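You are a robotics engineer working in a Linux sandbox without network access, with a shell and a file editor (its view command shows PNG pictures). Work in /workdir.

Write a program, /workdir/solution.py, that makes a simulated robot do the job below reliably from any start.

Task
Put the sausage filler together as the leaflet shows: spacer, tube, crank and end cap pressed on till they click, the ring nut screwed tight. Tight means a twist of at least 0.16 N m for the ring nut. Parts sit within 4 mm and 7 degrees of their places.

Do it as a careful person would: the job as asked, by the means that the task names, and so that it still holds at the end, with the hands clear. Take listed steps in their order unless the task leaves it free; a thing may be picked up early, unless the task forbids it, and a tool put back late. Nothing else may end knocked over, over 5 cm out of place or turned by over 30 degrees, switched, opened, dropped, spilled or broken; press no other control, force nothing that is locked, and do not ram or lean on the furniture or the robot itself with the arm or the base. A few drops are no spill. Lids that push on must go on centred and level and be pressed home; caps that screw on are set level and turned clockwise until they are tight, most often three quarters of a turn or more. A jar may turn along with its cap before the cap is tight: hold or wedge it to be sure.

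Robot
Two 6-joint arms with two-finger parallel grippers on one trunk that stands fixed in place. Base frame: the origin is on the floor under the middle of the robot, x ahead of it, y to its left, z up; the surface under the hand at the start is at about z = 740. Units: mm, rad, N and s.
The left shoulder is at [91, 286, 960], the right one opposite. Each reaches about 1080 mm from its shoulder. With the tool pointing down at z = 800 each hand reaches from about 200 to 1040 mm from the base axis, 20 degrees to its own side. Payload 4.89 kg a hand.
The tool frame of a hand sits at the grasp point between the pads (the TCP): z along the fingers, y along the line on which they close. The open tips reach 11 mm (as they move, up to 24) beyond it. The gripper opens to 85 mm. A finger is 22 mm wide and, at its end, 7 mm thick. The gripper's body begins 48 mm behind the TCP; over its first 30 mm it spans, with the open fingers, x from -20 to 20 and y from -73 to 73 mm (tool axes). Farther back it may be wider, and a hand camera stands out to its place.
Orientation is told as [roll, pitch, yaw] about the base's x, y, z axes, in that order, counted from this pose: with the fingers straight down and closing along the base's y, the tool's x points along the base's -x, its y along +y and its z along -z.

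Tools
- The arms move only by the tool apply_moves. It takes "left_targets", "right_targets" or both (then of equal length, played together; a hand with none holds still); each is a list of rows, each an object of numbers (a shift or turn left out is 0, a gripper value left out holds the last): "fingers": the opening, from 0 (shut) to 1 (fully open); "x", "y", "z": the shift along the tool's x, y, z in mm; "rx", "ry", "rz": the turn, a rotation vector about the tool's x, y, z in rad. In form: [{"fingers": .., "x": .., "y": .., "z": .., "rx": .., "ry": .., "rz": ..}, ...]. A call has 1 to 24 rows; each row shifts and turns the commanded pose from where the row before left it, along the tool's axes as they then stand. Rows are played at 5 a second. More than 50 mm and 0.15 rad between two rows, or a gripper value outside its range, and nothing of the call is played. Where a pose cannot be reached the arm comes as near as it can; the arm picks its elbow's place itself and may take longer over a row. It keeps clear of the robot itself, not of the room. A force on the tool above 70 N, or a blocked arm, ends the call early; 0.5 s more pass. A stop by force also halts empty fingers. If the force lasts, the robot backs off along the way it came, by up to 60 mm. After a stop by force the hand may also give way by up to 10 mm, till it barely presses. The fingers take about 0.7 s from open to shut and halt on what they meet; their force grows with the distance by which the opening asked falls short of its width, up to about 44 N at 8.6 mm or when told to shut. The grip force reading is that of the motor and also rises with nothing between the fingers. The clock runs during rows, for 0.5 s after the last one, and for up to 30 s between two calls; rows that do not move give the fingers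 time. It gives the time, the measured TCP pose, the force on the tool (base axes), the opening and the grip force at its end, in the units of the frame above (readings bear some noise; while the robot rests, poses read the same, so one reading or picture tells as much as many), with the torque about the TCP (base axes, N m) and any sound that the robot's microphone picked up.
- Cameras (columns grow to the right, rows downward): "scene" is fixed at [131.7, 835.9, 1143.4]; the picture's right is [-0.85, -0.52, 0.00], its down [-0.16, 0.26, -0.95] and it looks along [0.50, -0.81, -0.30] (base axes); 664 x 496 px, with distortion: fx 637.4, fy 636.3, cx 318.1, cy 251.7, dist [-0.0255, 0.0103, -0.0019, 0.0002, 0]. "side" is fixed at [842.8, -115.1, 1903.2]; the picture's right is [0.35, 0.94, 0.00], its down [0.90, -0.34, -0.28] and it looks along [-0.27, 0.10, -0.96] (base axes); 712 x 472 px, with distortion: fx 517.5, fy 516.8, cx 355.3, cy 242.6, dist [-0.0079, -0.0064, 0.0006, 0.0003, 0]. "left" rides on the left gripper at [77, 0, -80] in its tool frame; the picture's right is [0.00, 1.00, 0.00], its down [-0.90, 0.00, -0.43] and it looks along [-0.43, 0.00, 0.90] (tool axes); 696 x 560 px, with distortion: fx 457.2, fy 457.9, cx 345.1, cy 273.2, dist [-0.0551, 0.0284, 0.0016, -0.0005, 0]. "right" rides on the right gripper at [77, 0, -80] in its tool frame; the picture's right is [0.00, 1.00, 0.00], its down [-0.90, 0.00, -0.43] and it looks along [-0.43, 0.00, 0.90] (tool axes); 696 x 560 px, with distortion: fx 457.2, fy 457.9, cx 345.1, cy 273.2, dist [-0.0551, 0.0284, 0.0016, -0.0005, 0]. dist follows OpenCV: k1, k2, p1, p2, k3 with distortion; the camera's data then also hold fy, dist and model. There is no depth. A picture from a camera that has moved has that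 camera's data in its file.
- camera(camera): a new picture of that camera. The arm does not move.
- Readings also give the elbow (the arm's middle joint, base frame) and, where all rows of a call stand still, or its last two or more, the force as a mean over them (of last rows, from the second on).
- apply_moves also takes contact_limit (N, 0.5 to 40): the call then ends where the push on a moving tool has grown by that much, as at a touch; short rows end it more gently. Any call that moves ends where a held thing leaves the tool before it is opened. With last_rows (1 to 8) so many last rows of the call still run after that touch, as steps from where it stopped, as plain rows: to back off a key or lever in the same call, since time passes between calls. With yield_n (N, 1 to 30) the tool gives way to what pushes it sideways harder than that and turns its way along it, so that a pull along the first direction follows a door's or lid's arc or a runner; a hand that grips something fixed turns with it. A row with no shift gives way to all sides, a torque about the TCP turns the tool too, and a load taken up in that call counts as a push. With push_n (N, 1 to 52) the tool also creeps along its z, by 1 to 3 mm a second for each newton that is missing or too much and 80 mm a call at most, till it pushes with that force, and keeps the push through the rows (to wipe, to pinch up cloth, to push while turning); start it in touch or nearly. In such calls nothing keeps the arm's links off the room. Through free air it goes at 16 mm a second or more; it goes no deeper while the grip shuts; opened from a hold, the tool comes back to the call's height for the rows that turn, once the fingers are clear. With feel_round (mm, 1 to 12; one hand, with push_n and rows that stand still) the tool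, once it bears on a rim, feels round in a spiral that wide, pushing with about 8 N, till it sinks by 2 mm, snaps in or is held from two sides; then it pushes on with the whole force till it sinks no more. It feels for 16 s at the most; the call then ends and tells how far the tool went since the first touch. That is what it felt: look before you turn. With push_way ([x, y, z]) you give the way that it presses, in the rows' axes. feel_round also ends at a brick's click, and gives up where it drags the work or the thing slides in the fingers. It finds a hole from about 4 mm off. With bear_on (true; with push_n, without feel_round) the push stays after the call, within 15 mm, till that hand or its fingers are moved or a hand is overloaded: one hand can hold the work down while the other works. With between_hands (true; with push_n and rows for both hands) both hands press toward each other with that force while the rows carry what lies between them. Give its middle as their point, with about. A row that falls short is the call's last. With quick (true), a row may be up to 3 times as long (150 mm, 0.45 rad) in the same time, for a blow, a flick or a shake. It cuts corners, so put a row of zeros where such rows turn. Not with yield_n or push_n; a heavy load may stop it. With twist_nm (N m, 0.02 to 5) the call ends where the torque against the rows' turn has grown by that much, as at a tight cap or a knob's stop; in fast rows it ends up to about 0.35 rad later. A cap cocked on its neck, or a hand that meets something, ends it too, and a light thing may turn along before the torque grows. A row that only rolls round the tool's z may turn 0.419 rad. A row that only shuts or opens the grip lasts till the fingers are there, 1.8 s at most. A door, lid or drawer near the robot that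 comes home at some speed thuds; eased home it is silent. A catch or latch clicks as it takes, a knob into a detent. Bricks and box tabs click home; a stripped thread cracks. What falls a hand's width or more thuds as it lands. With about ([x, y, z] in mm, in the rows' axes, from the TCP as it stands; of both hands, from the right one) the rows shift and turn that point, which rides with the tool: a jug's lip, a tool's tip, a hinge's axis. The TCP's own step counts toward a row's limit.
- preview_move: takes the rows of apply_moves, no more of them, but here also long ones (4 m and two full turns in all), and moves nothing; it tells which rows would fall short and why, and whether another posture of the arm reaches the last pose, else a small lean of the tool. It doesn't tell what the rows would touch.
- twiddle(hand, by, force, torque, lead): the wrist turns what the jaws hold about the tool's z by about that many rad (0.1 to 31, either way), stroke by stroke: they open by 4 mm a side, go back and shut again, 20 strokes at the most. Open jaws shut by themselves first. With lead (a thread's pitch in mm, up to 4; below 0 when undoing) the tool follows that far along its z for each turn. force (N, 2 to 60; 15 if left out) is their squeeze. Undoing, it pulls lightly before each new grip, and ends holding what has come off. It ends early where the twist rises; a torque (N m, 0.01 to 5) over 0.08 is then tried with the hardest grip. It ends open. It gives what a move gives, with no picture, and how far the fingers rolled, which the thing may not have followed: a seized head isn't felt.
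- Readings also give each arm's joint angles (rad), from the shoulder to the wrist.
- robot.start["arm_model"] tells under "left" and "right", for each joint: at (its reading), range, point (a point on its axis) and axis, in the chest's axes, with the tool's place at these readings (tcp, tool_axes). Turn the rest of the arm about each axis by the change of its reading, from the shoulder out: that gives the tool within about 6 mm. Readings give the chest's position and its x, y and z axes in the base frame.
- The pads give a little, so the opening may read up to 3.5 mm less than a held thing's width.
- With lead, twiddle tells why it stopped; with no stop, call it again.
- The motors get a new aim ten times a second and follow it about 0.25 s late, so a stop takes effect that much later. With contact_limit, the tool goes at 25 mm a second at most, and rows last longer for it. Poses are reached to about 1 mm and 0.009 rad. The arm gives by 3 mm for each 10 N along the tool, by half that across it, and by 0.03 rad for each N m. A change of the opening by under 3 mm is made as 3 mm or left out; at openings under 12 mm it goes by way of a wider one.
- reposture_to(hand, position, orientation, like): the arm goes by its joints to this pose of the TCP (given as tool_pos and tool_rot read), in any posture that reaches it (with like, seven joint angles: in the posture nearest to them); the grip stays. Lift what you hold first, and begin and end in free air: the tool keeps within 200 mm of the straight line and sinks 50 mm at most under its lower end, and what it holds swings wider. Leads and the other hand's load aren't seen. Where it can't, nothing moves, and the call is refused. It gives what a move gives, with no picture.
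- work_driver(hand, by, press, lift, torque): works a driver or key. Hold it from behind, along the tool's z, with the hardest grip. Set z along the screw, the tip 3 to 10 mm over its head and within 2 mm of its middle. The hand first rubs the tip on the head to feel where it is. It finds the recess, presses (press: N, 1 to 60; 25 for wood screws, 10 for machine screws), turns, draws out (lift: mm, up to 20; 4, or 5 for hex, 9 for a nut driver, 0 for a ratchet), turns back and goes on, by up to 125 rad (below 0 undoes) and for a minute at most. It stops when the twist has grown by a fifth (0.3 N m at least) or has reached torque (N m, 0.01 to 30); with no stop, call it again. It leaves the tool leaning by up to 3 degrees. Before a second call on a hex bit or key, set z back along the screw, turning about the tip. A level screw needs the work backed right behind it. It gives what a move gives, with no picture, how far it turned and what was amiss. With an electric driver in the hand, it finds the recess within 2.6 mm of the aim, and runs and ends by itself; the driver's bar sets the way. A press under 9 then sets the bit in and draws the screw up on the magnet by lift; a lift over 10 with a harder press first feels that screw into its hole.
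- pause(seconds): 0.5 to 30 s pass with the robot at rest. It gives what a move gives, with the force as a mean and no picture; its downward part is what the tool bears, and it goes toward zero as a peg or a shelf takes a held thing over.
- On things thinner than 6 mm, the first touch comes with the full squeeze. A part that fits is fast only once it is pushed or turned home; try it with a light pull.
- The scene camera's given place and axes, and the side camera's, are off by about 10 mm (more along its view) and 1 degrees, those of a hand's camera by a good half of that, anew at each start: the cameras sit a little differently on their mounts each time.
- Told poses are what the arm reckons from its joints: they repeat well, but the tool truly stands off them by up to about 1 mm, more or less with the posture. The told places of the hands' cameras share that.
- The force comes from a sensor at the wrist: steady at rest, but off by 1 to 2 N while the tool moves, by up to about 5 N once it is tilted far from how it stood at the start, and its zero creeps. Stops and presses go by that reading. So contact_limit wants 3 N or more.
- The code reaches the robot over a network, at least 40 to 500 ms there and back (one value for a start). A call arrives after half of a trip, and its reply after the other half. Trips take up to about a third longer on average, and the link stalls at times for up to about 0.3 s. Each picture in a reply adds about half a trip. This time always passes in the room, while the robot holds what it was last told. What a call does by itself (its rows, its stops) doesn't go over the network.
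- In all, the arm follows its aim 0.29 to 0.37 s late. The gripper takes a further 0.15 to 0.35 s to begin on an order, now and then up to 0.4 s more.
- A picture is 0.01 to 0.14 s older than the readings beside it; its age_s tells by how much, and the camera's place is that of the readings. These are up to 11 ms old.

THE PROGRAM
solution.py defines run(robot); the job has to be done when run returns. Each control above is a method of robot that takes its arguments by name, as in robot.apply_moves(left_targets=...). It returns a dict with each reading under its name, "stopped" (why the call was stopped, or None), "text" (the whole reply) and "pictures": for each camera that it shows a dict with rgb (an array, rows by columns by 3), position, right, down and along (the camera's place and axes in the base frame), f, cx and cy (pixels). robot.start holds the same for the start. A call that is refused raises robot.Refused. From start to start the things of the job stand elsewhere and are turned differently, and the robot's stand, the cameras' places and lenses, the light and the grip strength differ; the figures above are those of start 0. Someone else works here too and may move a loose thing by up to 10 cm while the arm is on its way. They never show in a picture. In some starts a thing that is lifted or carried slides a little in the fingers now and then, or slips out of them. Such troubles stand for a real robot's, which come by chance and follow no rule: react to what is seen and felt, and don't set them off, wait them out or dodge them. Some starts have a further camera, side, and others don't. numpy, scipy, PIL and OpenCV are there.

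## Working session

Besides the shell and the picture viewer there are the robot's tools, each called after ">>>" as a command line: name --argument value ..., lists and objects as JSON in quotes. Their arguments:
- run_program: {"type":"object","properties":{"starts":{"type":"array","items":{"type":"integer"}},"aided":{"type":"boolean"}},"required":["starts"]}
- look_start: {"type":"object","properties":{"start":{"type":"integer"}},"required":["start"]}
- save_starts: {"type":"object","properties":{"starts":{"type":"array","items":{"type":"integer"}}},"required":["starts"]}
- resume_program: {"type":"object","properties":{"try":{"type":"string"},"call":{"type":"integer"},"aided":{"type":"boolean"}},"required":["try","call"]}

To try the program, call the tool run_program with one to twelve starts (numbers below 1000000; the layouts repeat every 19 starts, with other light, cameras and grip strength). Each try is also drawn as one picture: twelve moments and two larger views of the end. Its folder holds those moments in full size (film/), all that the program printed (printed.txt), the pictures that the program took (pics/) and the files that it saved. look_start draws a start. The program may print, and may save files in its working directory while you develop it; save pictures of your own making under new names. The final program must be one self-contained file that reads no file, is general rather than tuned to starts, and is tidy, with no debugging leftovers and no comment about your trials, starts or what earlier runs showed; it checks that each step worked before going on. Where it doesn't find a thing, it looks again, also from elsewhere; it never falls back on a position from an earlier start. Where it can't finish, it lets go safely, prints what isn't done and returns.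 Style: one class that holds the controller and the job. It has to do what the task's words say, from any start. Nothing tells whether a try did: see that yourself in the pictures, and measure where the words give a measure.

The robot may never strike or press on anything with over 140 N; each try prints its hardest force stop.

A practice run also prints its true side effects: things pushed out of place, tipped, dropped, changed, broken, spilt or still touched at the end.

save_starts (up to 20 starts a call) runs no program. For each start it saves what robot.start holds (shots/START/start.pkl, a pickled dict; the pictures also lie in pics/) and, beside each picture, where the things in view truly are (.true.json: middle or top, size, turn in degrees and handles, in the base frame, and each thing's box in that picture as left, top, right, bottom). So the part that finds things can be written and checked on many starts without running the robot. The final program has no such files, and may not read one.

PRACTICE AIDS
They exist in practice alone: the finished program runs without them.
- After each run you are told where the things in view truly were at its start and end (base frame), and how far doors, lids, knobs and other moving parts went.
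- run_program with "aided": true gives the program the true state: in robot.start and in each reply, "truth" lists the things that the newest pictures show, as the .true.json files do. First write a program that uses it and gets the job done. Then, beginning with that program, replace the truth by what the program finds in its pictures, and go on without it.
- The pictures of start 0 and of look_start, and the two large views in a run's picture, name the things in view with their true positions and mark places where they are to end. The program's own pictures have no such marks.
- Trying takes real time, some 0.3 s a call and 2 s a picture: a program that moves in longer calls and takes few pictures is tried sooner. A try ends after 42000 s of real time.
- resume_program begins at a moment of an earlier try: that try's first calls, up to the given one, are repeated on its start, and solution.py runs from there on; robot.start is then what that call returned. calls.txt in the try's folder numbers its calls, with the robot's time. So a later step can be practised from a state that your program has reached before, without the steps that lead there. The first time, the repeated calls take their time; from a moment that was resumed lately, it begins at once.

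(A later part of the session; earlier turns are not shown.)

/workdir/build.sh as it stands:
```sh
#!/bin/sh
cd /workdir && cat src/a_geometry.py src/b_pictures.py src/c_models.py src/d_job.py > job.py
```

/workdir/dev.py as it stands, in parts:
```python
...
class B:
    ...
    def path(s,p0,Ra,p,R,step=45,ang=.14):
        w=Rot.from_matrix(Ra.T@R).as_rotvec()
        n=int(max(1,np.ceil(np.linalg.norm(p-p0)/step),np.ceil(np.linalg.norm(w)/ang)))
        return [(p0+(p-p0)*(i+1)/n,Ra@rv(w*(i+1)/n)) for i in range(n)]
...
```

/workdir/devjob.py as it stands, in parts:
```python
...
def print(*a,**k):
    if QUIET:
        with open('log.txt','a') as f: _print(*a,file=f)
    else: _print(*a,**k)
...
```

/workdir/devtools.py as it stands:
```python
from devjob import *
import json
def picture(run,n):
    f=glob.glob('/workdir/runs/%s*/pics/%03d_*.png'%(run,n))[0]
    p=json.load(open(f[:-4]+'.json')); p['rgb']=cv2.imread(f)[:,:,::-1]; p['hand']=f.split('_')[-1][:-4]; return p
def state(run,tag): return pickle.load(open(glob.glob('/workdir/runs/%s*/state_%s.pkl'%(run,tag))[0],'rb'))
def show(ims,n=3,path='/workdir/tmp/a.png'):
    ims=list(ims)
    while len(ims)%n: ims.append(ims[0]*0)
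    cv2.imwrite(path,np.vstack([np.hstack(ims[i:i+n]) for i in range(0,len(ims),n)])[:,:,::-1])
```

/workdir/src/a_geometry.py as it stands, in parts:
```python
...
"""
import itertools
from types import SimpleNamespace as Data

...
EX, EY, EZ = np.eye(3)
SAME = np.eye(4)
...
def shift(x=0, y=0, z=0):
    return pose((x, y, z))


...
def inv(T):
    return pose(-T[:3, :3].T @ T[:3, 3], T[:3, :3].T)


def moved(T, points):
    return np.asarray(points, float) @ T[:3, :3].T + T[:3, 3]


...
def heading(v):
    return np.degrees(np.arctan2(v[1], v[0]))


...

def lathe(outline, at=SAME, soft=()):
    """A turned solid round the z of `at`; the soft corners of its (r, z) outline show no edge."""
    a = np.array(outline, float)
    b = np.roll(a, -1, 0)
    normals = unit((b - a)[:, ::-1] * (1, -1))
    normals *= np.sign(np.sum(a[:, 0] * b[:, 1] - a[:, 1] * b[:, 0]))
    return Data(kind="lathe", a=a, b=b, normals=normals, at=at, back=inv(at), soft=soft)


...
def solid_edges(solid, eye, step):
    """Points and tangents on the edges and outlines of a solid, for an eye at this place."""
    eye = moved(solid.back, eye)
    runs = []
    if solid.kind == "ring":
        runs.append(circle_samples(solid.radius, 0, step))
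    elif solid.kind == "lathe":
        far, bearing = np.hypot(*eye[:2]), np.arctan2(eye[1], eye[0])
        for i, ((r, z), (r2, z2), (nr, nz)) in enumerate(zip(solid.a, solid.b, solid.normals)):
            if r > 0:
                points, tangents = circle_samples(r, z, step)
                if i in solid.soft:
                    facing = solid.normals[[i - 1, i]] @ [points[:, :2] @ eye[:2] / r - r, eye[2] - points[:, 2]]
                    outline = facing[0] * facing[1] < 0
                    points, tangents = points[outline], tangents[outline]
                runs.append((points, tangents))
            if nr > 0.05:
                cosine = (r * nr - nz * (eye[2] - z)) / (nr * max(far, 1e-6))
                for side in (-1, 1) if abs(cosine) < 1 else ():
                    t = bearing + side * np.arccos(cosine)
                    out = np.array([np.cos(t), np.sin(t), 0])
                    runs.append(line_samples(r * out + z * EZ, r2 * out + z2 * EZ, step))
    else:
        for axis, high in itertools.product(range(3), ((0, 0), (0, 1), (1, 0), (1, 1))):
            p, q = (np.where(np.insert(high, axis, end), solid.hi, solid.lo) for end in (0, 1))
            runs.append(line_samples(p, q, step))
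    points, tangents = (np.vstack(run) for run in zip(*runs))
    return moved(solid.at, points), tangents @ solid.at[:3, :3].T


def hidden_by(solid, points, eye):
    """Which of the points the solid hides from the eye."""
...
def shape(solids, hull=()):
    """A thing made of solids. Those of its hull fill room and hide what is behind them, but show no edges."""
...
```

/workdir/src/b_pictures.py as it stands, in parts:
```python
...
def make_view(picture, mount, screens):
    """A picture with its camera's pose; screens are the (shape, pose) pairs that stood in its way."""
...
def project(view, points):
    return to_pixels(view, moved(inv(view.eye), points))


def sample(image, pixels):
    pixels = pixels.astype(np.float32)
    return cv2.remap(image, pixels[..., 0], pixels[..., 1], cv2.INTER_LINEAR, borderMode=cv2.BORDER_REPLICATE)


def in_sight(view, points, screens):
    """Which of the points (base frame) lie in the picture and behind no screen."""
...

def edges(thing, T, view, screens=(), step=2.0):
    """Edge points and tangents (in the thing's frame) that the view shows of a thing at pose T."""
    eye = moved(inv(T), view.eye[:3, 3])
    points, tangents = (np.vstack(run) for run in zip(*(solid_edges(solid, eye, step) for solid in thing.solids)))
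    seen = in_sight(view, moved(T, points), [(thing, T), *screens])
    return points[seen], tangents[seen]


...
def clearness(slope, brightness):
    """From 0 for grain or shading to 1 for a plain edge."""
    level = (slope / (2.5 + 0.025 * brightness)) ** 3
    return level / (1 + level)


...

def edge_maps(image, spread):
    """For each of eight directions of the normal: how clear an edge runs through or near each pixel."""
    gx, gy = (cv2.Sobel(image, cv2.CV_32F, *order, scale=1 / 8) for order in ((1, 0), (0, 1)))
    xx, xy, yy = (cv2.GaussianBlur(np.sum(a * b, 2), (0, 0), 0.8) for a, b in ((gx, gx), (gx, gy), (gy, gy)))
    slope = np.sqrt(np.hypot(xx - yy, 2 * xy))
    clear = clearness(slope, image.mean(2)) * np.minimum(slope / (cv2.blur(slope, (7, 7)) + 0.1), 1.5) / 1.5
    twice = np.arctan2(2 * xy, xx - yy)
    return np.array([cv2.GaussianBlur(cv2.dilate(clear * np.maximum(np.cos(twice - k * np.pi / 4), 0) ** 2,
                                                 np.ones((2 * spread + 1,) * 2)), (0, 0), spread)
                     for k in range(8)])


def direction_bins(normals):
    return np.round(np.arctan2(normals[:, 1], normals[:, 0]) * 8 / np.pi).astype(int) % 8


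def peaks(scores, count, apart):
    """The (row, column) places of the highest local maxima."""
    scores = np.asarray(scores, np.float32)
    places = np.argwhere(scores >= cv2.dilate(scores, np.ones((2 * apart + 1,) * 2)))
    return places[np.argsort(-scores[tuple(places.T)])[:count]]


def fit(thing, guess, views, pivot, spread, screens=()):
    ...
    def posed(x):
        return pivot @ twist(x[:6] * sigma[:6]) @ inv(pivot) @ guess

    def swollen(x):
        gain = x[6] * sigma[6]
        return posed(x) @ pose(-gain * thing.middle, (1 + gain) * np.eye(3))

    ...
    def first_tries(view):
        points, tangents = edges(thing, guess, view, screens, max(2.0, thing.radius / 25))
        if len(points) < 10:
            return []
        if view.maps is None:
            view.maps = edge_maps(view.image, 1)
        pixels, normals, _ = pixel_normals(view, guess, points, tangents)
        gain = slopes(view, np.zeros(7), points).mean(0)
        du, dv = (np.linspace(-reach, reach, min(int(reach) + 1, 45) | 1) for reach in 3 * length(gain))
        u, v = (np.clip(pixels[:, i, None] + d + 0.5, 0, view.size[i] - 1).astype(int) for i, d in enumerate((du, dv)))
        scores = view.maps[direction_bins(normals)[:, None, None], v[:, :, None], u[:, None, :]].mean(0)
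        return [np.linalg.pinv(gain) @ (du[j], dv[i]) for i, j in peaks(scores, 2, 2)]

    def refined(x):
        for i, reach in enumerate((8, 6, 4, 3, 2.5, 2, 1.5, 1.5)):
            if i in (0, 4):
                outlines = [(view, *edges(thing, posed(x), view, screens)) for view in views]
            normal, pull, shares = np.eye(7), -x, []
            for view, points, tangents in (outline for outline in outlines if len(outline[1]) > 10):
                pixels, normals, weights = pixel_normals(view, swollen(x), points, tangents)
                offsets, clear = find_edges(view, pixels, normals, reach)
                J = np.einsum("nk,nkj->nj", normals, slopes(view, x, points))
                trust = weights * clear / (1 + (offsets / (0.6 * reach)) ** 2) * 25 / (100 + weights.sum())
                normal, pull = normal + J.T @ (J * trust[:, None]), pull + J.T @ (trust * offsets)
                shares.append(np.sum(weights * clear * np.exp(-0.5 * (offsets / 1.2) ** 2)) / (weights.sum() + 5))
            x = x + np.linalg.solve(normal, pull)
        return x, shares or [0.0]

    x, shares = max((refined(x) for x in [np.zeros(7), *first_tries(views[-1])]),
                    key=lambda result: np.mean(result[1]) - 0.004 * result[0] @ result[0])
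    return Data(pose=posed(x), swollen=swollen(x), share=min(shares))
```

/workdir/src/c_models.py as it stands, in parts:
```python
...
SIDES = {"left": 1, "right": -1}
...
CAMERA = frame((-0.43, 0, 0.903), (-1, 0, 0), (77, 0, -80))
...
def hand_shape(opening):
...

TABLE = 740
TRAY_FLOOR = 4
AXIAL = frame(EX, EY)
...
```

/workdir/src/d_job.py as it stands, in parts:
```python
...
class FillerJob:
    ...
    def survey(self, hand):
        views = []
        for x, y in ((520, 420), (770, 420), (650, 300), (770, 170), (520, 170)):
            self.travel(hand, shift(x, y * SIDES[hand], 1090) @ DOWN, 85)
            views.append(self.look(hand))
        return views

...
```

>>> run_program --starts '[29,30,31,32,33,34,35,36,37]' --aided true

```text
start 29: the program ran to its end; ended at 85 s after 49 calls; force stops 0; side effects: none; picture: runs/036_start29/film.png
truly, at the start (base frame, mm): filler stand middle [748.0, 111.0, 790.0], turned -134.0 degrees; filler barrel middle [843.0, -140.0, 807.0], turned -91.0 degrees; lock pin middle [668.0, 377.0, 763.0], turned -92.0 degrees; feed auger middle [867.0, 422.0, 767.0], turned -2.0 degrees; thrust collar middle [776.0, -119.0, 749.0], turned 143.0 degrees; feed hopper middle [854.0, -374.0, 764.0], turned 8.0 degrees; meat pusher middle [746.0, -380.0, 785.0], turned 117.0 degrees; star spacer middle [748.0, 549.0, 753.0], turned -48.0 degrees; sausage tube middle [793.0, 356.0, 761.0], turned -122.0 degrees; ring nut middle [657.0, 434.0, 759.0], turned 6.0 degrees; hand crank middle [599.0, -268.0, 756.0], turned -64.0 degrees; end cap middle [607.0, -142.0, 753.0], turned 40.0 degrees; orange tray middle [751.0, -193.0, 755.0], turned -92.0 degrees
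truly, at the end (base frame, mm): filler stand middle [748.0, 111.0, 790.0], turned -134.0 degrees; filler barrel middle [843.0, -140.0, 807.0], turned -91.0 degrees; lock pin middle [668.0, 377.0, 763.0], turned -92.0 degrees; feed auger middle [867.0, 422.0, 767.0], turned -2.0 degrees; thrust collar middle [776.0, -119.0, 749.0], turned 143.0 degrees; feed hopper middle [854.0, -374.0, 764.0], turned 8.0 degrees; meat pusher middle [746.0, -380.0, 785.0], turned 117.0 degrees; star spacer middle [748.0, 549.0, 753.0], turned -48.0 degrees; sausage tube middle [793.0, 356.0, 761.0], turned -122.0 degrees; ring nut middle [657.0, 434.0, 759.0], turned 6.0 degrees; hand crank middle [599.0, -268.0, 756.0], turned -64.0 degrees; end cap middle [607.0, -142.0, 753.0], turned 40.0 degrees; green tray middle [763.0, 434.0, 754.0], turned -92.0 degrees; orange tray middle [751.0, -193.0, 755.0], turned -92.0 degrees

start 30: the program ran to its end; ended at 87 s after 50 calls; force stops 0; side effects: none; picture: runs/036_start30/film.png
truly, at the start (base frame, mm): filler stand middle [690.0, 88.0, 790.0], turned 110.0 degrees; filler barrel middle [797.0, -149.0, 807.0], turned -89.0 degrees; lock pin middle [610.0, 324.0, 763.0], turned -85.0 degrees; feed auger middle [802.0, 394.0, 767.0], turned 5.0 degrees; thrust collar middle [562.0, -290.0, 749.0], turned -141.0 degrees; feed hopper middle [726.0, -269.0, 768.0], turned 163.0 degrees; meat pusher middle [613.0, -355.0, 785.0], turned 145.0 degrees; star spacer middle [722.0, 430.0, 752.0], turned -27.0 degrees; sausage tube middle [729.0, 334.0, 761.0], turned -98.0 degrees; ring nut middle [620.0, 417.0, 759.0], turned -60.0 degrees; hand crank middle [592.0, -111.0, 756.0], turned -178.0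 degrees; end cap middle [578.0, -241.0, 753.0], turned 88.0 degrees; green tray middle [697.0, 393.0, 754.0], turned -85.0 degrees; orange tray middle [707.0, -205.0, 755.0], turned -90.0 degrees
truly, at the end (base frame, mm): filler stand middle [690.0, 88.0, 790.0], turned 110.0 degrees; filler barrel middle [797.0, -149.0, 807.0], turned -89.0 degrees; lock pin middle [610.0, 324.0, 763.0], turned -85.0 degrees; feed auger middle [802.0, 394.0, 767.0], turned 5.0 degrees; thrust collar middle [562.0, -290.0, 749.0], turned -141.0 degrees; feed hopper middle [726.0, -269.0, 768.0], turned 163.0 degrees; meat pusher middle [613.0, -355.0, 785.0], turned 145.0 degrees; star spacer middle [722.0, 430.0, 752.0], turned -27.0 degrees; sausage tube middle [729.0, 334.0, 761.0], turned -98.0 degrees; ring nut middle [620.0, 417.0, 759.0], turned -60.0 degrees; hand crank middle [592.0, -111.0, 756.0], turned -178.0 degrees; end cap middle [578.0, -241.0, 753.0], turned 88.0 degrees; green tray middle [697.0, 393.0, 754.0], turned -85.0 degrees; orange tray middle [707.0, -205.0, 755.0], turned -90.0 degrees

start 31: the program ran to its end; ended at 103 s after 50 calls; force stops 0; side effects: none; picture: runs/036_start31/film.png
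truly, at the start (base frame, mm): filler stand middle [659.0, -23.0, 790.0], turned 43.0 degrees; filler barrel middle [796.0, -226.0, 807.0], turned -88.0 degrees; lock pin middle [599.0, 230.0, 763.0], turned -91.0 degrees; feed auger middle [798.0, 276.0, 767.0], turned -1.0 degrees; thrust collar middle [567.0, -367.0, 749.0], turned 143.0 degrees; feed hopper middle [804.0, -464.0, 764.0], turned 56.0 degrees; meat pusher middle [674.0, -371.0, 789.0], turned 172.0 degrees; star spacer middle [710.0, 320.0, 752.0], turned 79.0 degrees; sausage tube middle [697.0, 222.0, 782.0], turned -91.0 degrees; ring nut middle [693.0, 478.0, 755.0], turned -142.0 degrees; hand crank middle [648.0, -285.0, 756.0], turned 27.0 degrees; end cap middle [674.0, -452.0, 749.0], turned -129.0 degrees; green tray middle [693.0, 287.0, 754.0], turned -91.0 degrees; orange tray middle [706.0, -284.0, 755.0], turned -89.0 degrees
truly, at the end (base frame, mm): filler stand middle [659.0, -23.0, 790.0], turned 43.0 degrees; filler barrel middle [796.0, -226.0, 807.0], turned -88.0 degrees; lock pin middle [599.0, 230.0, 763.0], turned -91.0 degrees; feed auger middle [798.0, 276.0, 767.0], turned -1.0 degrees; thrust collar middle [567.0, -367.0, 749.0], turned 143.0 degrees; feed hopper middle [804.0, -464.0, 764.0], turned 56.0 degrees; meat pusher middle [674.0, -371.0, 789.0], turned 172.0 degrees; star spacer middle [710.0, 320.0, 752.0], turned 79.0 degrees; sausage tube middle [697.0, 222.0, 782.0], turned -91.0 degrees; ring nut middle [693.0, 478.0, 755.0], turned -142.0 degrees; hand crank middle [648.0, -285.0, 756.0], turned 27.0 degrees; end cap middle [674.0, -452.0, 749.0], turned -129.0 degrees; green tray middle [693.0, 287.0, 754.0], turned -91.0 degrees; orange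 tray middle [706.0, -284.0, 755.0], turned -89.0 degrees

start 32: the program ran to its end; ended at 101 s after 50 calls; force stops 0; side effects: none; picture: runs/036_start32/film.png
truly, at the start (base frame, mm): filler stand middle [550.0, -39.0, 790.0], turned -100.0 degrees; filler barrel middle [747.0, -249.0, 807.0], turned -89.0 degrees; lock pin middle [541.0, 282.0, 763.0], turned -92.0 degrees; feed auger middle [740.0, 326.0, 767.0], turned -2.0 degrees; thrust collar middle [580.0, -392.0, 749.0], turned -93.0 degrees; feed hopper middle [736.0, -470.0, 764.0], turned 179.0 degrees; meat pusher middle [587.0, -485.0, 785.0], turned 98.0 degrees; star spacer middle [635.0, 373.0, 752.0], turned 0.0 degrees; sausage tube middle [661.0, 307.0, 761.0], turned 74.0 degrees; ring nut middle [546.0, 366.0, 759.0], turned 134.0 degrees; hand crank middle [658.0, -224.0, 756.0], turned 96.0 degrees; end cap middle [602.0, -268.0, 753.0], turned -52.0 degrees; orange tray middle [657.0, -305.0, 755.0], turned -90.0 degrees; green tray middle [636.0, 339.0, 754.0], turned -92.0 degrees
truly, at the end (base frame, mm): filler stand middle [550.0, -39.0, 790.0], turned -100.0 degrees; filler barrel middle [747.0, -249.0, 807.0], turned -89.0 degrees; lock pin middle [541.0, 282.0, 763.0], turned -92.0 degrees; feed auger middle [740.0, 326.0, 767.0], turned -2.0 degrees; thrust collar middle [580.0, -392.0, 749.0], turned -93.0 degrees; feed hopper middle [736.0, -470.0, 764.0], turned 179.0 degrees; meat pusher middle [587.0, -485.0, 785.0], turned 98.0 degrees; star spacer middle [635.0, 373.0, 752.0], turned 0.0 degrees; sausage tube middle [661.0, 307.0, 761.0], turned 74.0 degrees; ring nut middle [546.0, 366.0, 759.0], turned 134.0 degrees;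 hand crank middle [658.0, -224.0, 756.0], turned 96.0 degrees; end cap middle [602.0, -268.0, 753.0], turned -52.0 degrees; green tray middle [636.0, 339.0, 754.0], turned -92.0 degrees; orange tray middle [657.0, -305.0, 755.0], turned -90.0 degrees

start 33: the program ran to its end; ended at 92 s after 50 calls; force stops 0; side effects: none; picture: runs/036_start33/film.png
truly, at the start (base frame, mm): filler stand middle [765.0, 4.0, 790.0], turned -109.0 degrees; filler barrel middle [832.0, -218.0, 807.0], turned -82.0 degrees; lock pin middle [662.0, 268.0, 763.0], turned -83.0 degrees; feed auger middle [853.0, 341.0, 767.0], turned 7.0 degrees; thrust collar middle [754.0, -384.0, 749.0], turned 4.0 degrees; feed hopper middle [840.0, -486.0, 764.0], turned -165.0 degrees; meat pusher middle [736.0, -455.0, 785.0], turned -94.0 degrees; star spacer middle [723.0, 436.0, 752.0], turned 38.0 degrees; sausage tube middle [830.0, 444.0, 764.0], turned 106.0 degrees; ring nut middle [620.0, 349.0, 759.0], turned 176.0 degrees; hand crank middle [721.0, -263.0, 774.0], turned -83.0 degrees; end cap middle [606.0, -357.0, 753.0], turned -77.0 degrees; green tray middle [748.0, 338.0, 754.0], turned -83.0 degrees
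truly, at the end (base frame, mm): filler stand middle [765.0, 4.0, 790.0], turned -109.0 degrees; filler barrel middle [832.0, -218.0, 807.0], turned -82.0 degrees; lock pin middle [662.0, 268.0, 763.0], turned -83.0 degrees; feed auger middle [853.0, 341.0, 767.0], turned 7.0 degrees; thrust collar middle [754.0, -384.0, 749.0], turned 4.0 degrees; feed hopper middle [840.0, -486.0, 764.0], turned -165.0 degrees; meat pusher middle [736.0, -455.0, 785.0], turned -94.0 degrees; star spacer middle [723.0, 436.0, 752.0], turned 38.0 degrees; sausage tube middle [830.0, 444.0, 764.0], turned 106.0 degrees; ring nut middle [620.0, 349.0, 759.0], turned 176.0 degrees; hand crank middle [721.0, -263.0, 774.0], turned -83.0 degrees; end cap middle [606.0, -357.0, 753.0], turned -77.0 degrees; green tray middle [748.0, 338.0, 754.0], turned -83.0 degrees; orange tray middle [749.0, -284.0, 755.0], turned -83.0 degrees

start 34: the program ran to its end; ended at 87 s after 50 calls; force stops 0; side effects: none; picture: runs/036_start34/film.png
truly, at the start (base frame, mm): filler stand middle [651.0, 33.0, 790.0], turned -78.0 degrees; filler barrel middle [782.0, -188.0, 807.0], turned -88.0 degrees; lock pin middle [599.0, 332.0, 763.0], turned -93.0 degrees; feed auger middle [799.0, 372.0, 767.0], turned -3.0 degrees; thrust collar middle [635.0, -403.0, 745.0], turned 5.0 degrees; feed hopper middle [789.0, -312.0, 768.0], turned -89.0 degrees; meat pusher middle [581.0, -293.0, 789.0], turned -14.0 degrees; star spacer middle [772.0, 488.0, 752.0], turned -12.0 degrees; sausage tube middle [711.0, 337.0, 761.0], turned -111.0 degrees; ring nut middle [608.0, 419.0, 759.0], turned 168.0 degrees; hand crank middle [603.0, -168.0, 756.0], turned -165.0 degrees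; end cap middle [587.0, -428.0, 749.0], turned 173.0 degrees; green tray middle [696.0, 387.0, 754.0], turned -93.0 degrees; orange tray middle [693.0, -245.0, 755.0], turned -89.0 degrees
truly, at the end (base frame, mm): filler stand middle [651.0, 33.0, 790.0], turned -78.0 degrees; filler barrel middle [782.0, -188.0, 807.0], turned -88.0 degrees; lock pin middle [599.0, 332.0, 763.0], turned -93.0 degrees; feed auger middle [799.0, 372.0, 767.0], turned -3.0 degrees; thrust collar middle [635.0, -403.0, 745.0], turned 5.0 degrees; feed hopper middle [789.0, -312.0, 768.0], turned -89.0 degrees; meat pusher middle [581.0, -293.0, 789.0], turned -14.0 degrees; star spacer middle [772.0, 488.0, 752.0], turned -12.0 degrees; sausage tube middle [711.0, 337.0, 761.0], turned -111.0 degrees; ring nut middle [608.0, 419.0, 759.0], turned 168.0 degrees; hand crank middle [603.0, -168.0, 756.0], turned -165.0 degrees; end cap middle [587.0, -428.0, 749.0], turned 173.0 degrees; green tray middle [696.0, 387.0, 754.0], turned -93.0 degrees; orange tray middle [693.0, -245.0, 755.0], turned -89.0 degrees

start 35: the program ran to its end; ended at 86 s after 50 calls; force stops 0; side effects: none; picture: runs/036_start35/film.png
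truly, at the start (base frame, mm): filler stand middle [669.0, -19.0, 790.0], turned -9.0 degrees; filler barrel middle [773.0, -274.0, 807.0], turned -88.0 degrees; lock pin middle [617.0, 180.0, 763.0], turned -91.0 degrees; feed auger middle [815.0, 227.0, 767.0], turned -1.0 degrees; thrust collar middle [616.0, -349.0, 749.0], turned -78.0 degrees; feed hopper middle [740.0, -538.0, 764.0], turned -91.0 degrees; meat pusher middle [594.0, -446.0, 789.0], turned 87.0 degrees; star spacer middle [698.0, 428.0, 748.0], turned 35.0 degrees; sausage tube middle [757.0, 234.0, 761.0], turned -88.0 degrees; ring nut middle [658.0, 294.0, 759.0], turned -82.0 degrees; hand crank middle [550.0, -278.0, 756.0], turned -76.0 degrees; end cap middle [718.0, -313.0, 753.0], turned 142.0 degrees; green tray middle [711.0, 238.0, 754.0], turned -91.0 degrees; orange tray middle [684.0, -332.0, 755.0], turned -89.0 degrees
truly, at the end (base frame, mm): filler stand middle [669.0, -19.0, 790.0], turned -9.0 degrees; filler barrel middle [773.0, -274.0, 807.0], turned -88.0 degrees; lock pin middle [617.0, 180.0, 763.0], turned -91.0 degrees; feed auger middle [815.0, 227.0, 767.0], turned -1.0 degrees; thrust collar middle [616.0, -349.0, 749.0], turned -78.0 degrees; feed hopper middle [740.0, -538.0, 764.0], turned -91.0 degrees; meat pusher middle [594.0, -446.0, 789.0], turned 87.0 degrees; star spacer middle [698.0, 428.0, 748.0], turned 35.0 degrees; sausage tube middle [757.0, 234.0, 761.0], turned -88.0 degrees; ring nut middle [658.0, 294.0, 759.0], turned -82.0 degrees; hand crank middle [550.0, -278.0, 756.0], turned -76.0 degrees; end cap middle [718.0, -313.0, 753.0], turned 142.0 degrees; orange tray middle [684.0, -332.0, 755.0], turned -89.0 degrees; green tray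 middle [711.0, 238.0, 754.0], turned -91.0 degrees

start 36: the program ran to its end; ended at 58 s after 38 calls; force stops 0; side effects: none; picture: runs/036_start36/film.png
truly, at the start (base frame, mm): filler stand middle [857.0, 13.0, 790.0], turned -13.0 degrees; filler barrel middle [936.0, -235.0, 807.0], turned -94.0 degrees; lock pin middle [768.0, 245.0, 763.0], turned -88.0 degrees; feed auger middle [964.0, 302.0, 767.0], turned 2.0 degrees; thrust collar middle [779.0, -212.0, 749.0], turned -100.0 degrees; feed hopper middle [923.0, -487.0, 764.0], turned -101.0 degrees; meat pusher middle [707.0, -288.0, 789.0], turned -38.0 degrees; star spacer middle [827.0, 404.0, 752.0], turned -89.0 degrees; sausage tube middle [851.0, 301.0, 761.0], turned -82.0 degrees; ring nut middle [729.0, 312.0, 759.0], turned -135.0 degrees; hand crank middle [841.0, -296.0, 756.0], turned 128.0 degrees; end cap middle [690.0, -375.0, 753.0], turned -61.0 degrees; orange tray middle [841.0, -283.0, 755.0], turned -95.0 degrees
truly, at the end (base frame, mm): filler stand middle [857.0, 13.0, 790.0], turned -13.0 degrees; filler barrel middle [936.0, -235.0, 807.0], turned -94.0 degrees; lock pin middle [768.0, 245.0, 763.0], turned -88.0 degrees; feed auger middle [964.0, 302.0, 767.0], turned 2.0 degrees; thrust collar middle [779.0, -212.0, 749.0], turned -100.0 degrees; feed hopper middle [923.0, -487.0, 764.0], turned -101.0 degrees; meat pusher middle [707.0, -288.0, 789.0], turned -38.0 degrees; star spacer middle [827.0, 404.0, 752.0], turned -89.0 degrees; sausage tube middle [851.0, 301.0, 761.0], turned -82.0 degrees; ring nut middle [729.0, 312.0, 759.0], turned -135.0 degrees; hand crank middle [841.0, -296.0, 756.0], turned 128.0 degrees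; end cap middle [690.0, -375.0, 753.0], turned -61.0 degrees

start 37: the program ran to its end; ended at 98 s after 50 calls; force stops 0; side effects: none; picture: runs/036_start37/film.png
truly, at the start (base frame, mm): filler stand middle [801.0, -34.0, 790.0], turned -4.0 degrees; filler barrel middle [890.0, -329.0, 807.0], turned -89.0 degrees; lock pin middle [711.0, 127.0, 763.0], turned -90.0 degrees; feed auger middle [909.0, 178.0, 767.0], turned 0.0 degrees; thrust collar middle [720.0, -384.0, 749.0], turned -73.0 degrees; feed hopper middle [915.0, -582.0, 764.0], turned 112.0 degrees; meat pusher middle [692.0, -475.0, 789.0], turned -135.0 degrees; star spacer middle [830.0, 273.0, 752.0], turned -63.0 degrees; sausage tube middle [811.0, 175.0, 761.0], turned 62.0 degrees; ring nut middle [676.0, 213.0, 759.0], turned -82.0 degrees; hand crank middle [718.0, -592.0, 752.0], turned 6.0 degrees; end cap middle [657.0, -337.0, 753.0], turned -90.0 degrees; orange tray middle [800.0, -385.0, 755.0], turned -90.0 degrees; green tray middle [804.0, 187.0, 754.0], turned -90.0 degrees
truly, at the end (base frame, mm): filler stand middle [801.0, -34.0, 790.0], turned -4.0 degrees; filler barrel middle [890.0, -329.0, 807.0], turned -89.0 degrees; lock pin middle [711.0, 127.0, 763.0], turned -90.0 degrees; feed auger middle [909.0, 178.0, 767.0], turned 0.0 degrees; thrust collar middle [720.0, -384.0, 749.0], turned -73.0 degrees; feed hopper middle [915.0, -582.0, 764.0], turned 112.0 degrees; meat pusher middle [692.0, -475.0, 789.0], turned -135.0 degrees; star spacer middle [830.0, 273.0, 752.0], turned -63.0 degrees; sausage tube middle [811.0, 175.0, 761.0], turned 62.0 degrees; ring nut middle [676.0, 213.0, 759.0], turned -82.0 degrees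; hand crank middle [718.0, -592.0, 752.0], turned 6.0 degrees; end cap middle [657.0, -337.0, 753.0], turned -90.0 degrees; orange tray middle [800.0, -385.0, 755.0], turned -90.0 degrees
```

View /workdir/tmp/a.png

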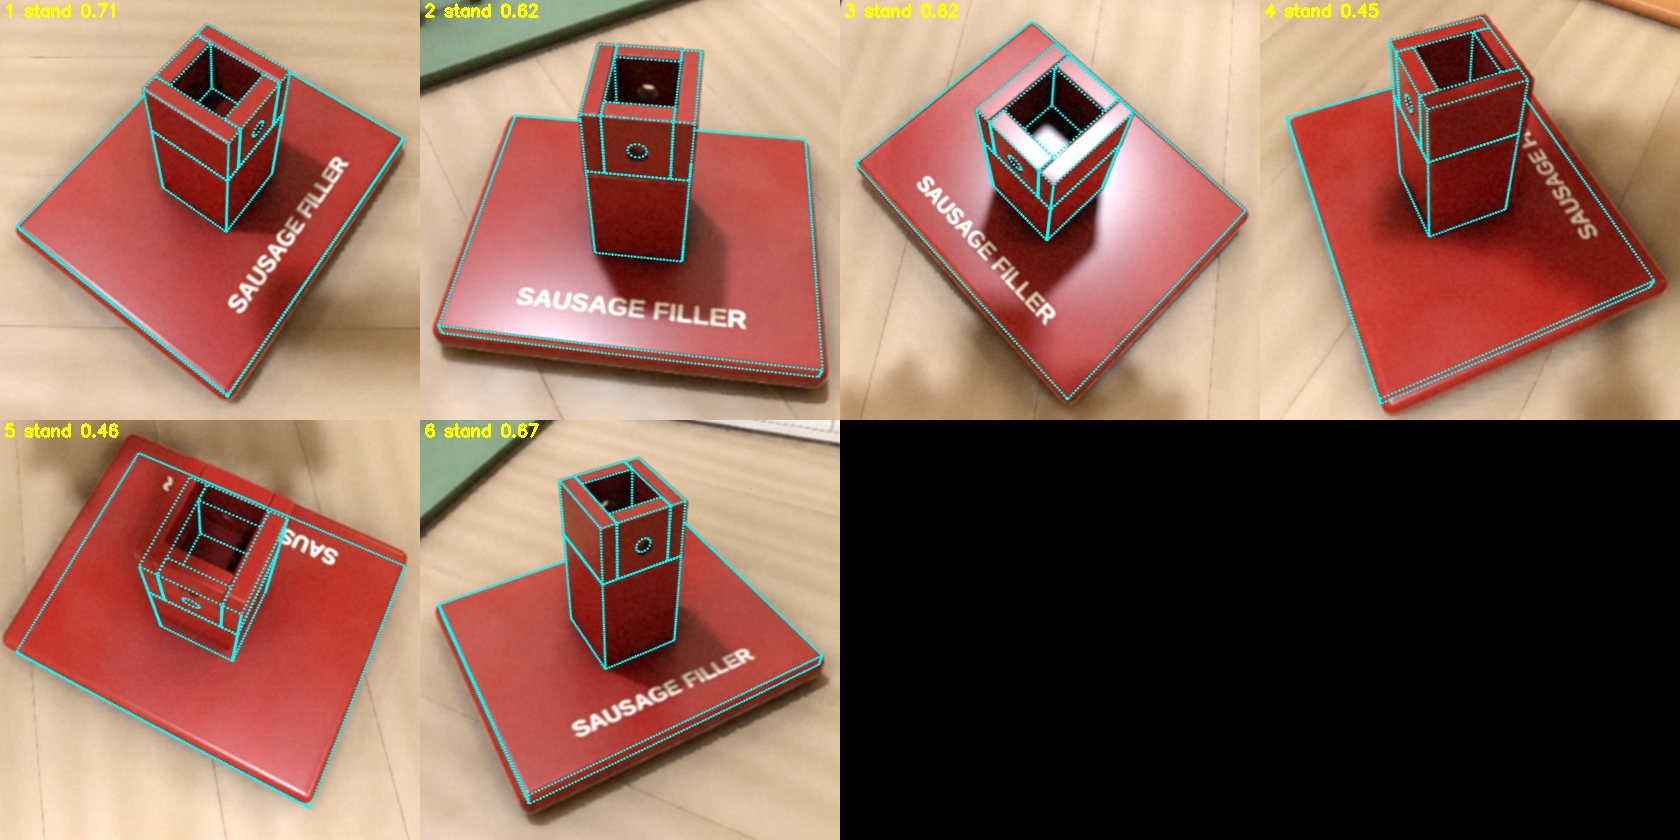

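```bash
cd /workdir
python - <<'E'
s=open('/workdir/src/b_pictures.py').read()
old=s[s.index("def edge_maps("):s.index("def direction_bins")]
new='''def edge_field(image):
    """For each pixel: how clear an edge runs through it, and the direction (rad) of that edge's normal."""
    gx, gy = (cv2.Sobel(image, cv2.CV_32F, *order, scale=1 / 8) for order in ((1, 0), (0, 1)))
    xx, xy, yy = (cv2.GaussianBlur(np.sum(a * b, 2), (0, 0), 0.8) for a, b in ((gx, gx), (gx, gy), (gy, gy)))
    slope = np.sqrt(np.hypot(xx - yy, 2 * xy))
    clear = clearness(slope, image.mean(2)) * np.minimum(slope / (cv2.blur(slope, (7, 7)) + 0.1), 1.5) / 1.5
    return clear, np.arctan2(2 * xy, xx - yy) / 2


def edge_maps(image):
    """For each of eight directions of the normal: how clear an edge runs through or near each pixel."""
    clear, way = edge_field(image)
    return np.array([cv2.GaussianBlur(cv2.dilate(clear * np.maximum(np.cos(2 * way - k * np.pi / 4), 0) ** 2,
                                                 np.ones((3, 3))), (0, 0), 1) for k in range(8)])


'''
s=s.replace(old,new).replace("edge_maps(view.image, 1)","edge_maps(view.image)")
s=s.replace("    return Data(pose=posed(x), swollen=swollen(x), share=min(shares))\n","    return Data(pose=posed(x), swollen=swollen(x), share=np.mean(shares), least=min(shares))\n")
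s=s.rstrip('\n')+'''


# ---------------------------------------------------------------- searching the table

TABLE = 740
CELL = 2.5
LAYER = 4
MARGIN = 90    # cells round a chart that only serve the outlines of things near its border


def level_edges(view):
    """A picture of the view's edges, taken as level: vectors at twice their normals' headings; then colour, weight."""
    clear, way = edge_field(view.image)
    rays = np.dstack([*np.meshgrid(*((np.arange(n) - c) / f for n, c, f in zip(view.size, view.centre, view.f))),
                      np.ones_like(way)])
    across = np.dstack([np.cos(way), np.sin(way), -np.cos(way) * rays[..., 0] - np.sin(way) * rays[..., 1]])
    twice = 2 * np.radians(heading(np.moveaxis(across @ view.eye[:3, :3].T, 2, 0)))
    few = rays[4::8, 4::8]
    free = in_sight(view, moved(view.eye, 300 * few.reshape(-1, 3)), ()).reshape(few.shape[:2])
    free = cv2.resize(cv2.erode(free.astype(np.float32), np.ones((3, 3)), borderValue=0), tuple(view.size))
    image = np.dstack([clear * np.cos(twice), clear * np.sin(twice), np.log(view.image + 8), np.ones_like(way)])
    return cv2.GaussianBlur(image.astype(np.float32), (0, 0), 1.8) * free[..., None]


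def make_chart(views, low, high):
    """What the views agree on over a rectangle of the table: chart.layer(k) holds it for a height of k layers."""
    images = [level_edges(view) for view in views]
    x, y = (np.arange(a - MARGIN * CELL, b + MARGIN * CELL, CELL) for a, b in zip(low, high))
    few = np.stack(np.meshgrid(x[2::5], y[2::5], TABLE, indexing="ij"), -1)[:, :, 0]

    @functools.cache
    def layer(k):
        total = sum(sample(image, cv2.resize(project(view, few + k * LAYER * EZ), None, fx=5, fy=5))
                    for view, image in zip(views, images))
        return np.moveaxis(total[..., :5] / np.maximum(total[..., 5:], (1.5, 1.5, 0.01, 0.01, 0.01)), 2, 0).astype("f4")

    return Data(layer=layer, low=np.array(low), size=np.array(few.shape[:2]) * 5 - 2 * MARGIN)


def search(chart, thing, stances, tint, count):
    """The poses on the chart at which a thing is likeliest to be, with their scores; each is a shifted stance."""
    @functools.cache
    def tinted(k):
        return np.clip(np.tensordot(tint[:3], chart.layer(k)[2:], 1) - tint[3], -0.3, 0.3) - 0.3

    best, which = np.full(chart.size, -np.inf), np.zeros(chart.size, int)
    for i, T in enumerate(stances):
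        eye = moved(inv(T), (1, 2, 2000))
        points, tangents = outline(thing, eye, max(4.0, thing.radius / 9))
        hidden = np.any([hidden_by(solid, points, eye) for solid in thing.bulk], 0)
        points, tangents = moved(T, points), tangents @ T[:3, :3].T
        shown = ~hidden & (np.abs(tangents[:, 2]) < 0.5)
        cells = np.round(points[shown] / (CELL, CELL, LAYER)).astype(int) + (MARGIN, MARGIN, 0)
        scores = np.zeros(chart.size, np.float32)
        for (a, b, k), twice in zip(cells, 2 * np.radians(heading(tangents[shown].T))):
            window = np.s_[a:a + chart.size[0], b:b + chart.size[1]]
            scores -= float(np.cos(twice)) * chart.layer(k)[0][window] + float(np.sin(twice)) * chart.layer(k)[1][window]
            if tint:
                scores += 0.5 * tinted(k)[window]
        scores /= len(cells)
        best, which = np.maximum(best, scores), np.where(scores > best, i, which)
    return [(shift(*(chart.low + CELL * cell), TABLE) @ stances[which[tuple(cell)]], best[tuple(cell)])
            for cell in peaks(best, count, 3)]

'''
s=s.replace('''def edges(thing, T, view, screens=(), step=2.0):
    """Edge points and tangents (in the thing's frame) that the view shows of a thing at pose T."""
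    eye = moved(inv(T), view.eye[:3, 3])
    points, tangents = (np.vstack(run) for run in zip(*(solid_edges(solid, eye, step) for solid in thing.solids)))
''','''def outline(thing, eye, step):
    return [np.vstack(run) for run in zip(*(solid_edges(solid, eye, step) for solid in thing.solids))]


def edges(thing, T, view, screens=(), step=2.0):
    """Edge points and tangents (in the thing's frame) that the view shows of a thing at pose T."""
    points, tangents = outline(thing, moved(inv(T), view.eye[:3, 3]), step)
''')
s=s.replace("for view, points, tangents in (outline for outline in outlines if len(outline[1]) > 10):","for view, points, tangents in (each for each in outlines if len(each[1]) > 10):")
open('/workdir/src/b_pictures.py','w').write(s)
s=open('/workdir/src/a_geometry.py').read()
s=s.replace("import itertools\n","import functools\nimport itertools\n").replace("outline = facing","edge = facing").replace("points[outline], tangents[outline]","points[edge], tangents[edge]").replace("def lathe(outline,","def lathe(section,").replace("np.array(outline, float)","np.array(section, float)").replace("(r, z) outline show","(r, z) section show")
open('/workdir/src/a_geometry.py','w').write(s)
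s=open('/workdir/src/c_models.py').read()
s=s.replace("TABLE = 740\n","")
open('/workdir/src/c_models.py','w').write(s)
E
./build.sh; python --version
cat > tmp/data.py <<'E'
from devtools import *
RUNS=sorted(glob.glob('/workdir/runs/03[56]_start*'))
def load(run):
    d=pickle.load(open(run+'/survey.pkl','rb'))
    d['cal']={h:[] for h in SIDES}
    fs=sorted(glob.glob(run+'/pics/*_left.png')+glob.glob(run+'/pics/*_right.png'))[12:]
    for f in fs:
        p=json.load(open(f[:-4]+'.json')); p['rgb']=cv2.imread(f)[:,:,::-1]
        v=make_view(p,SAME,[]); v.screens=[(hand_shape(85),v.told@inv(CAMERA))]
        d['cal'][f.split('_')[-1][:-4]].append(v)
    return d
def views(d,h,mount=SAME): return [make_view(r['pic'],mount,[(hand_shape(85),r['tools'][s]) for s in SIDES]) for r in d['raw'] if r['hand']==h]
E
cat > tmp/t1.py <<'E'
sys=__import__('sys'); sys.path.insert(0,'/workdir/tmp')
from data import *
d=load(RUNS[int(sys.argv[1])]); ims=[]
for h in SIDES:
    t0=time.time(); s=SIDES[h]
    c=make_chart(views(d,h),(480,min(-160*s,660*s)),(1040,max(-160*s,660*s)))
    for k in (3,12):
        L=c.layer(k)[:,50:-50,50:-50]
        hsv=np.dstack([(np.degrees(np.arctan2(L[1],L[0]))%360),np.ones_like(L[0]),np.clip(np.hypot(L[0],L[1])*2.5,0,1)]).astype('f4')
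        ims+=[np.hstack([np.clip(np.exp(np.moveaxis(L[2:],0,2)),0,255),cv2.cvtColor(hsv,cv2.COLOR_HSV2RGB)*255])[::-1,::-1].astype('u1')]
    print(time.time()-t0)
show(ims,2)
E
./py tmp/t1.py 3
```

```text
Python 3.13.15
0.5640034675598145
0.5360996723175049
```

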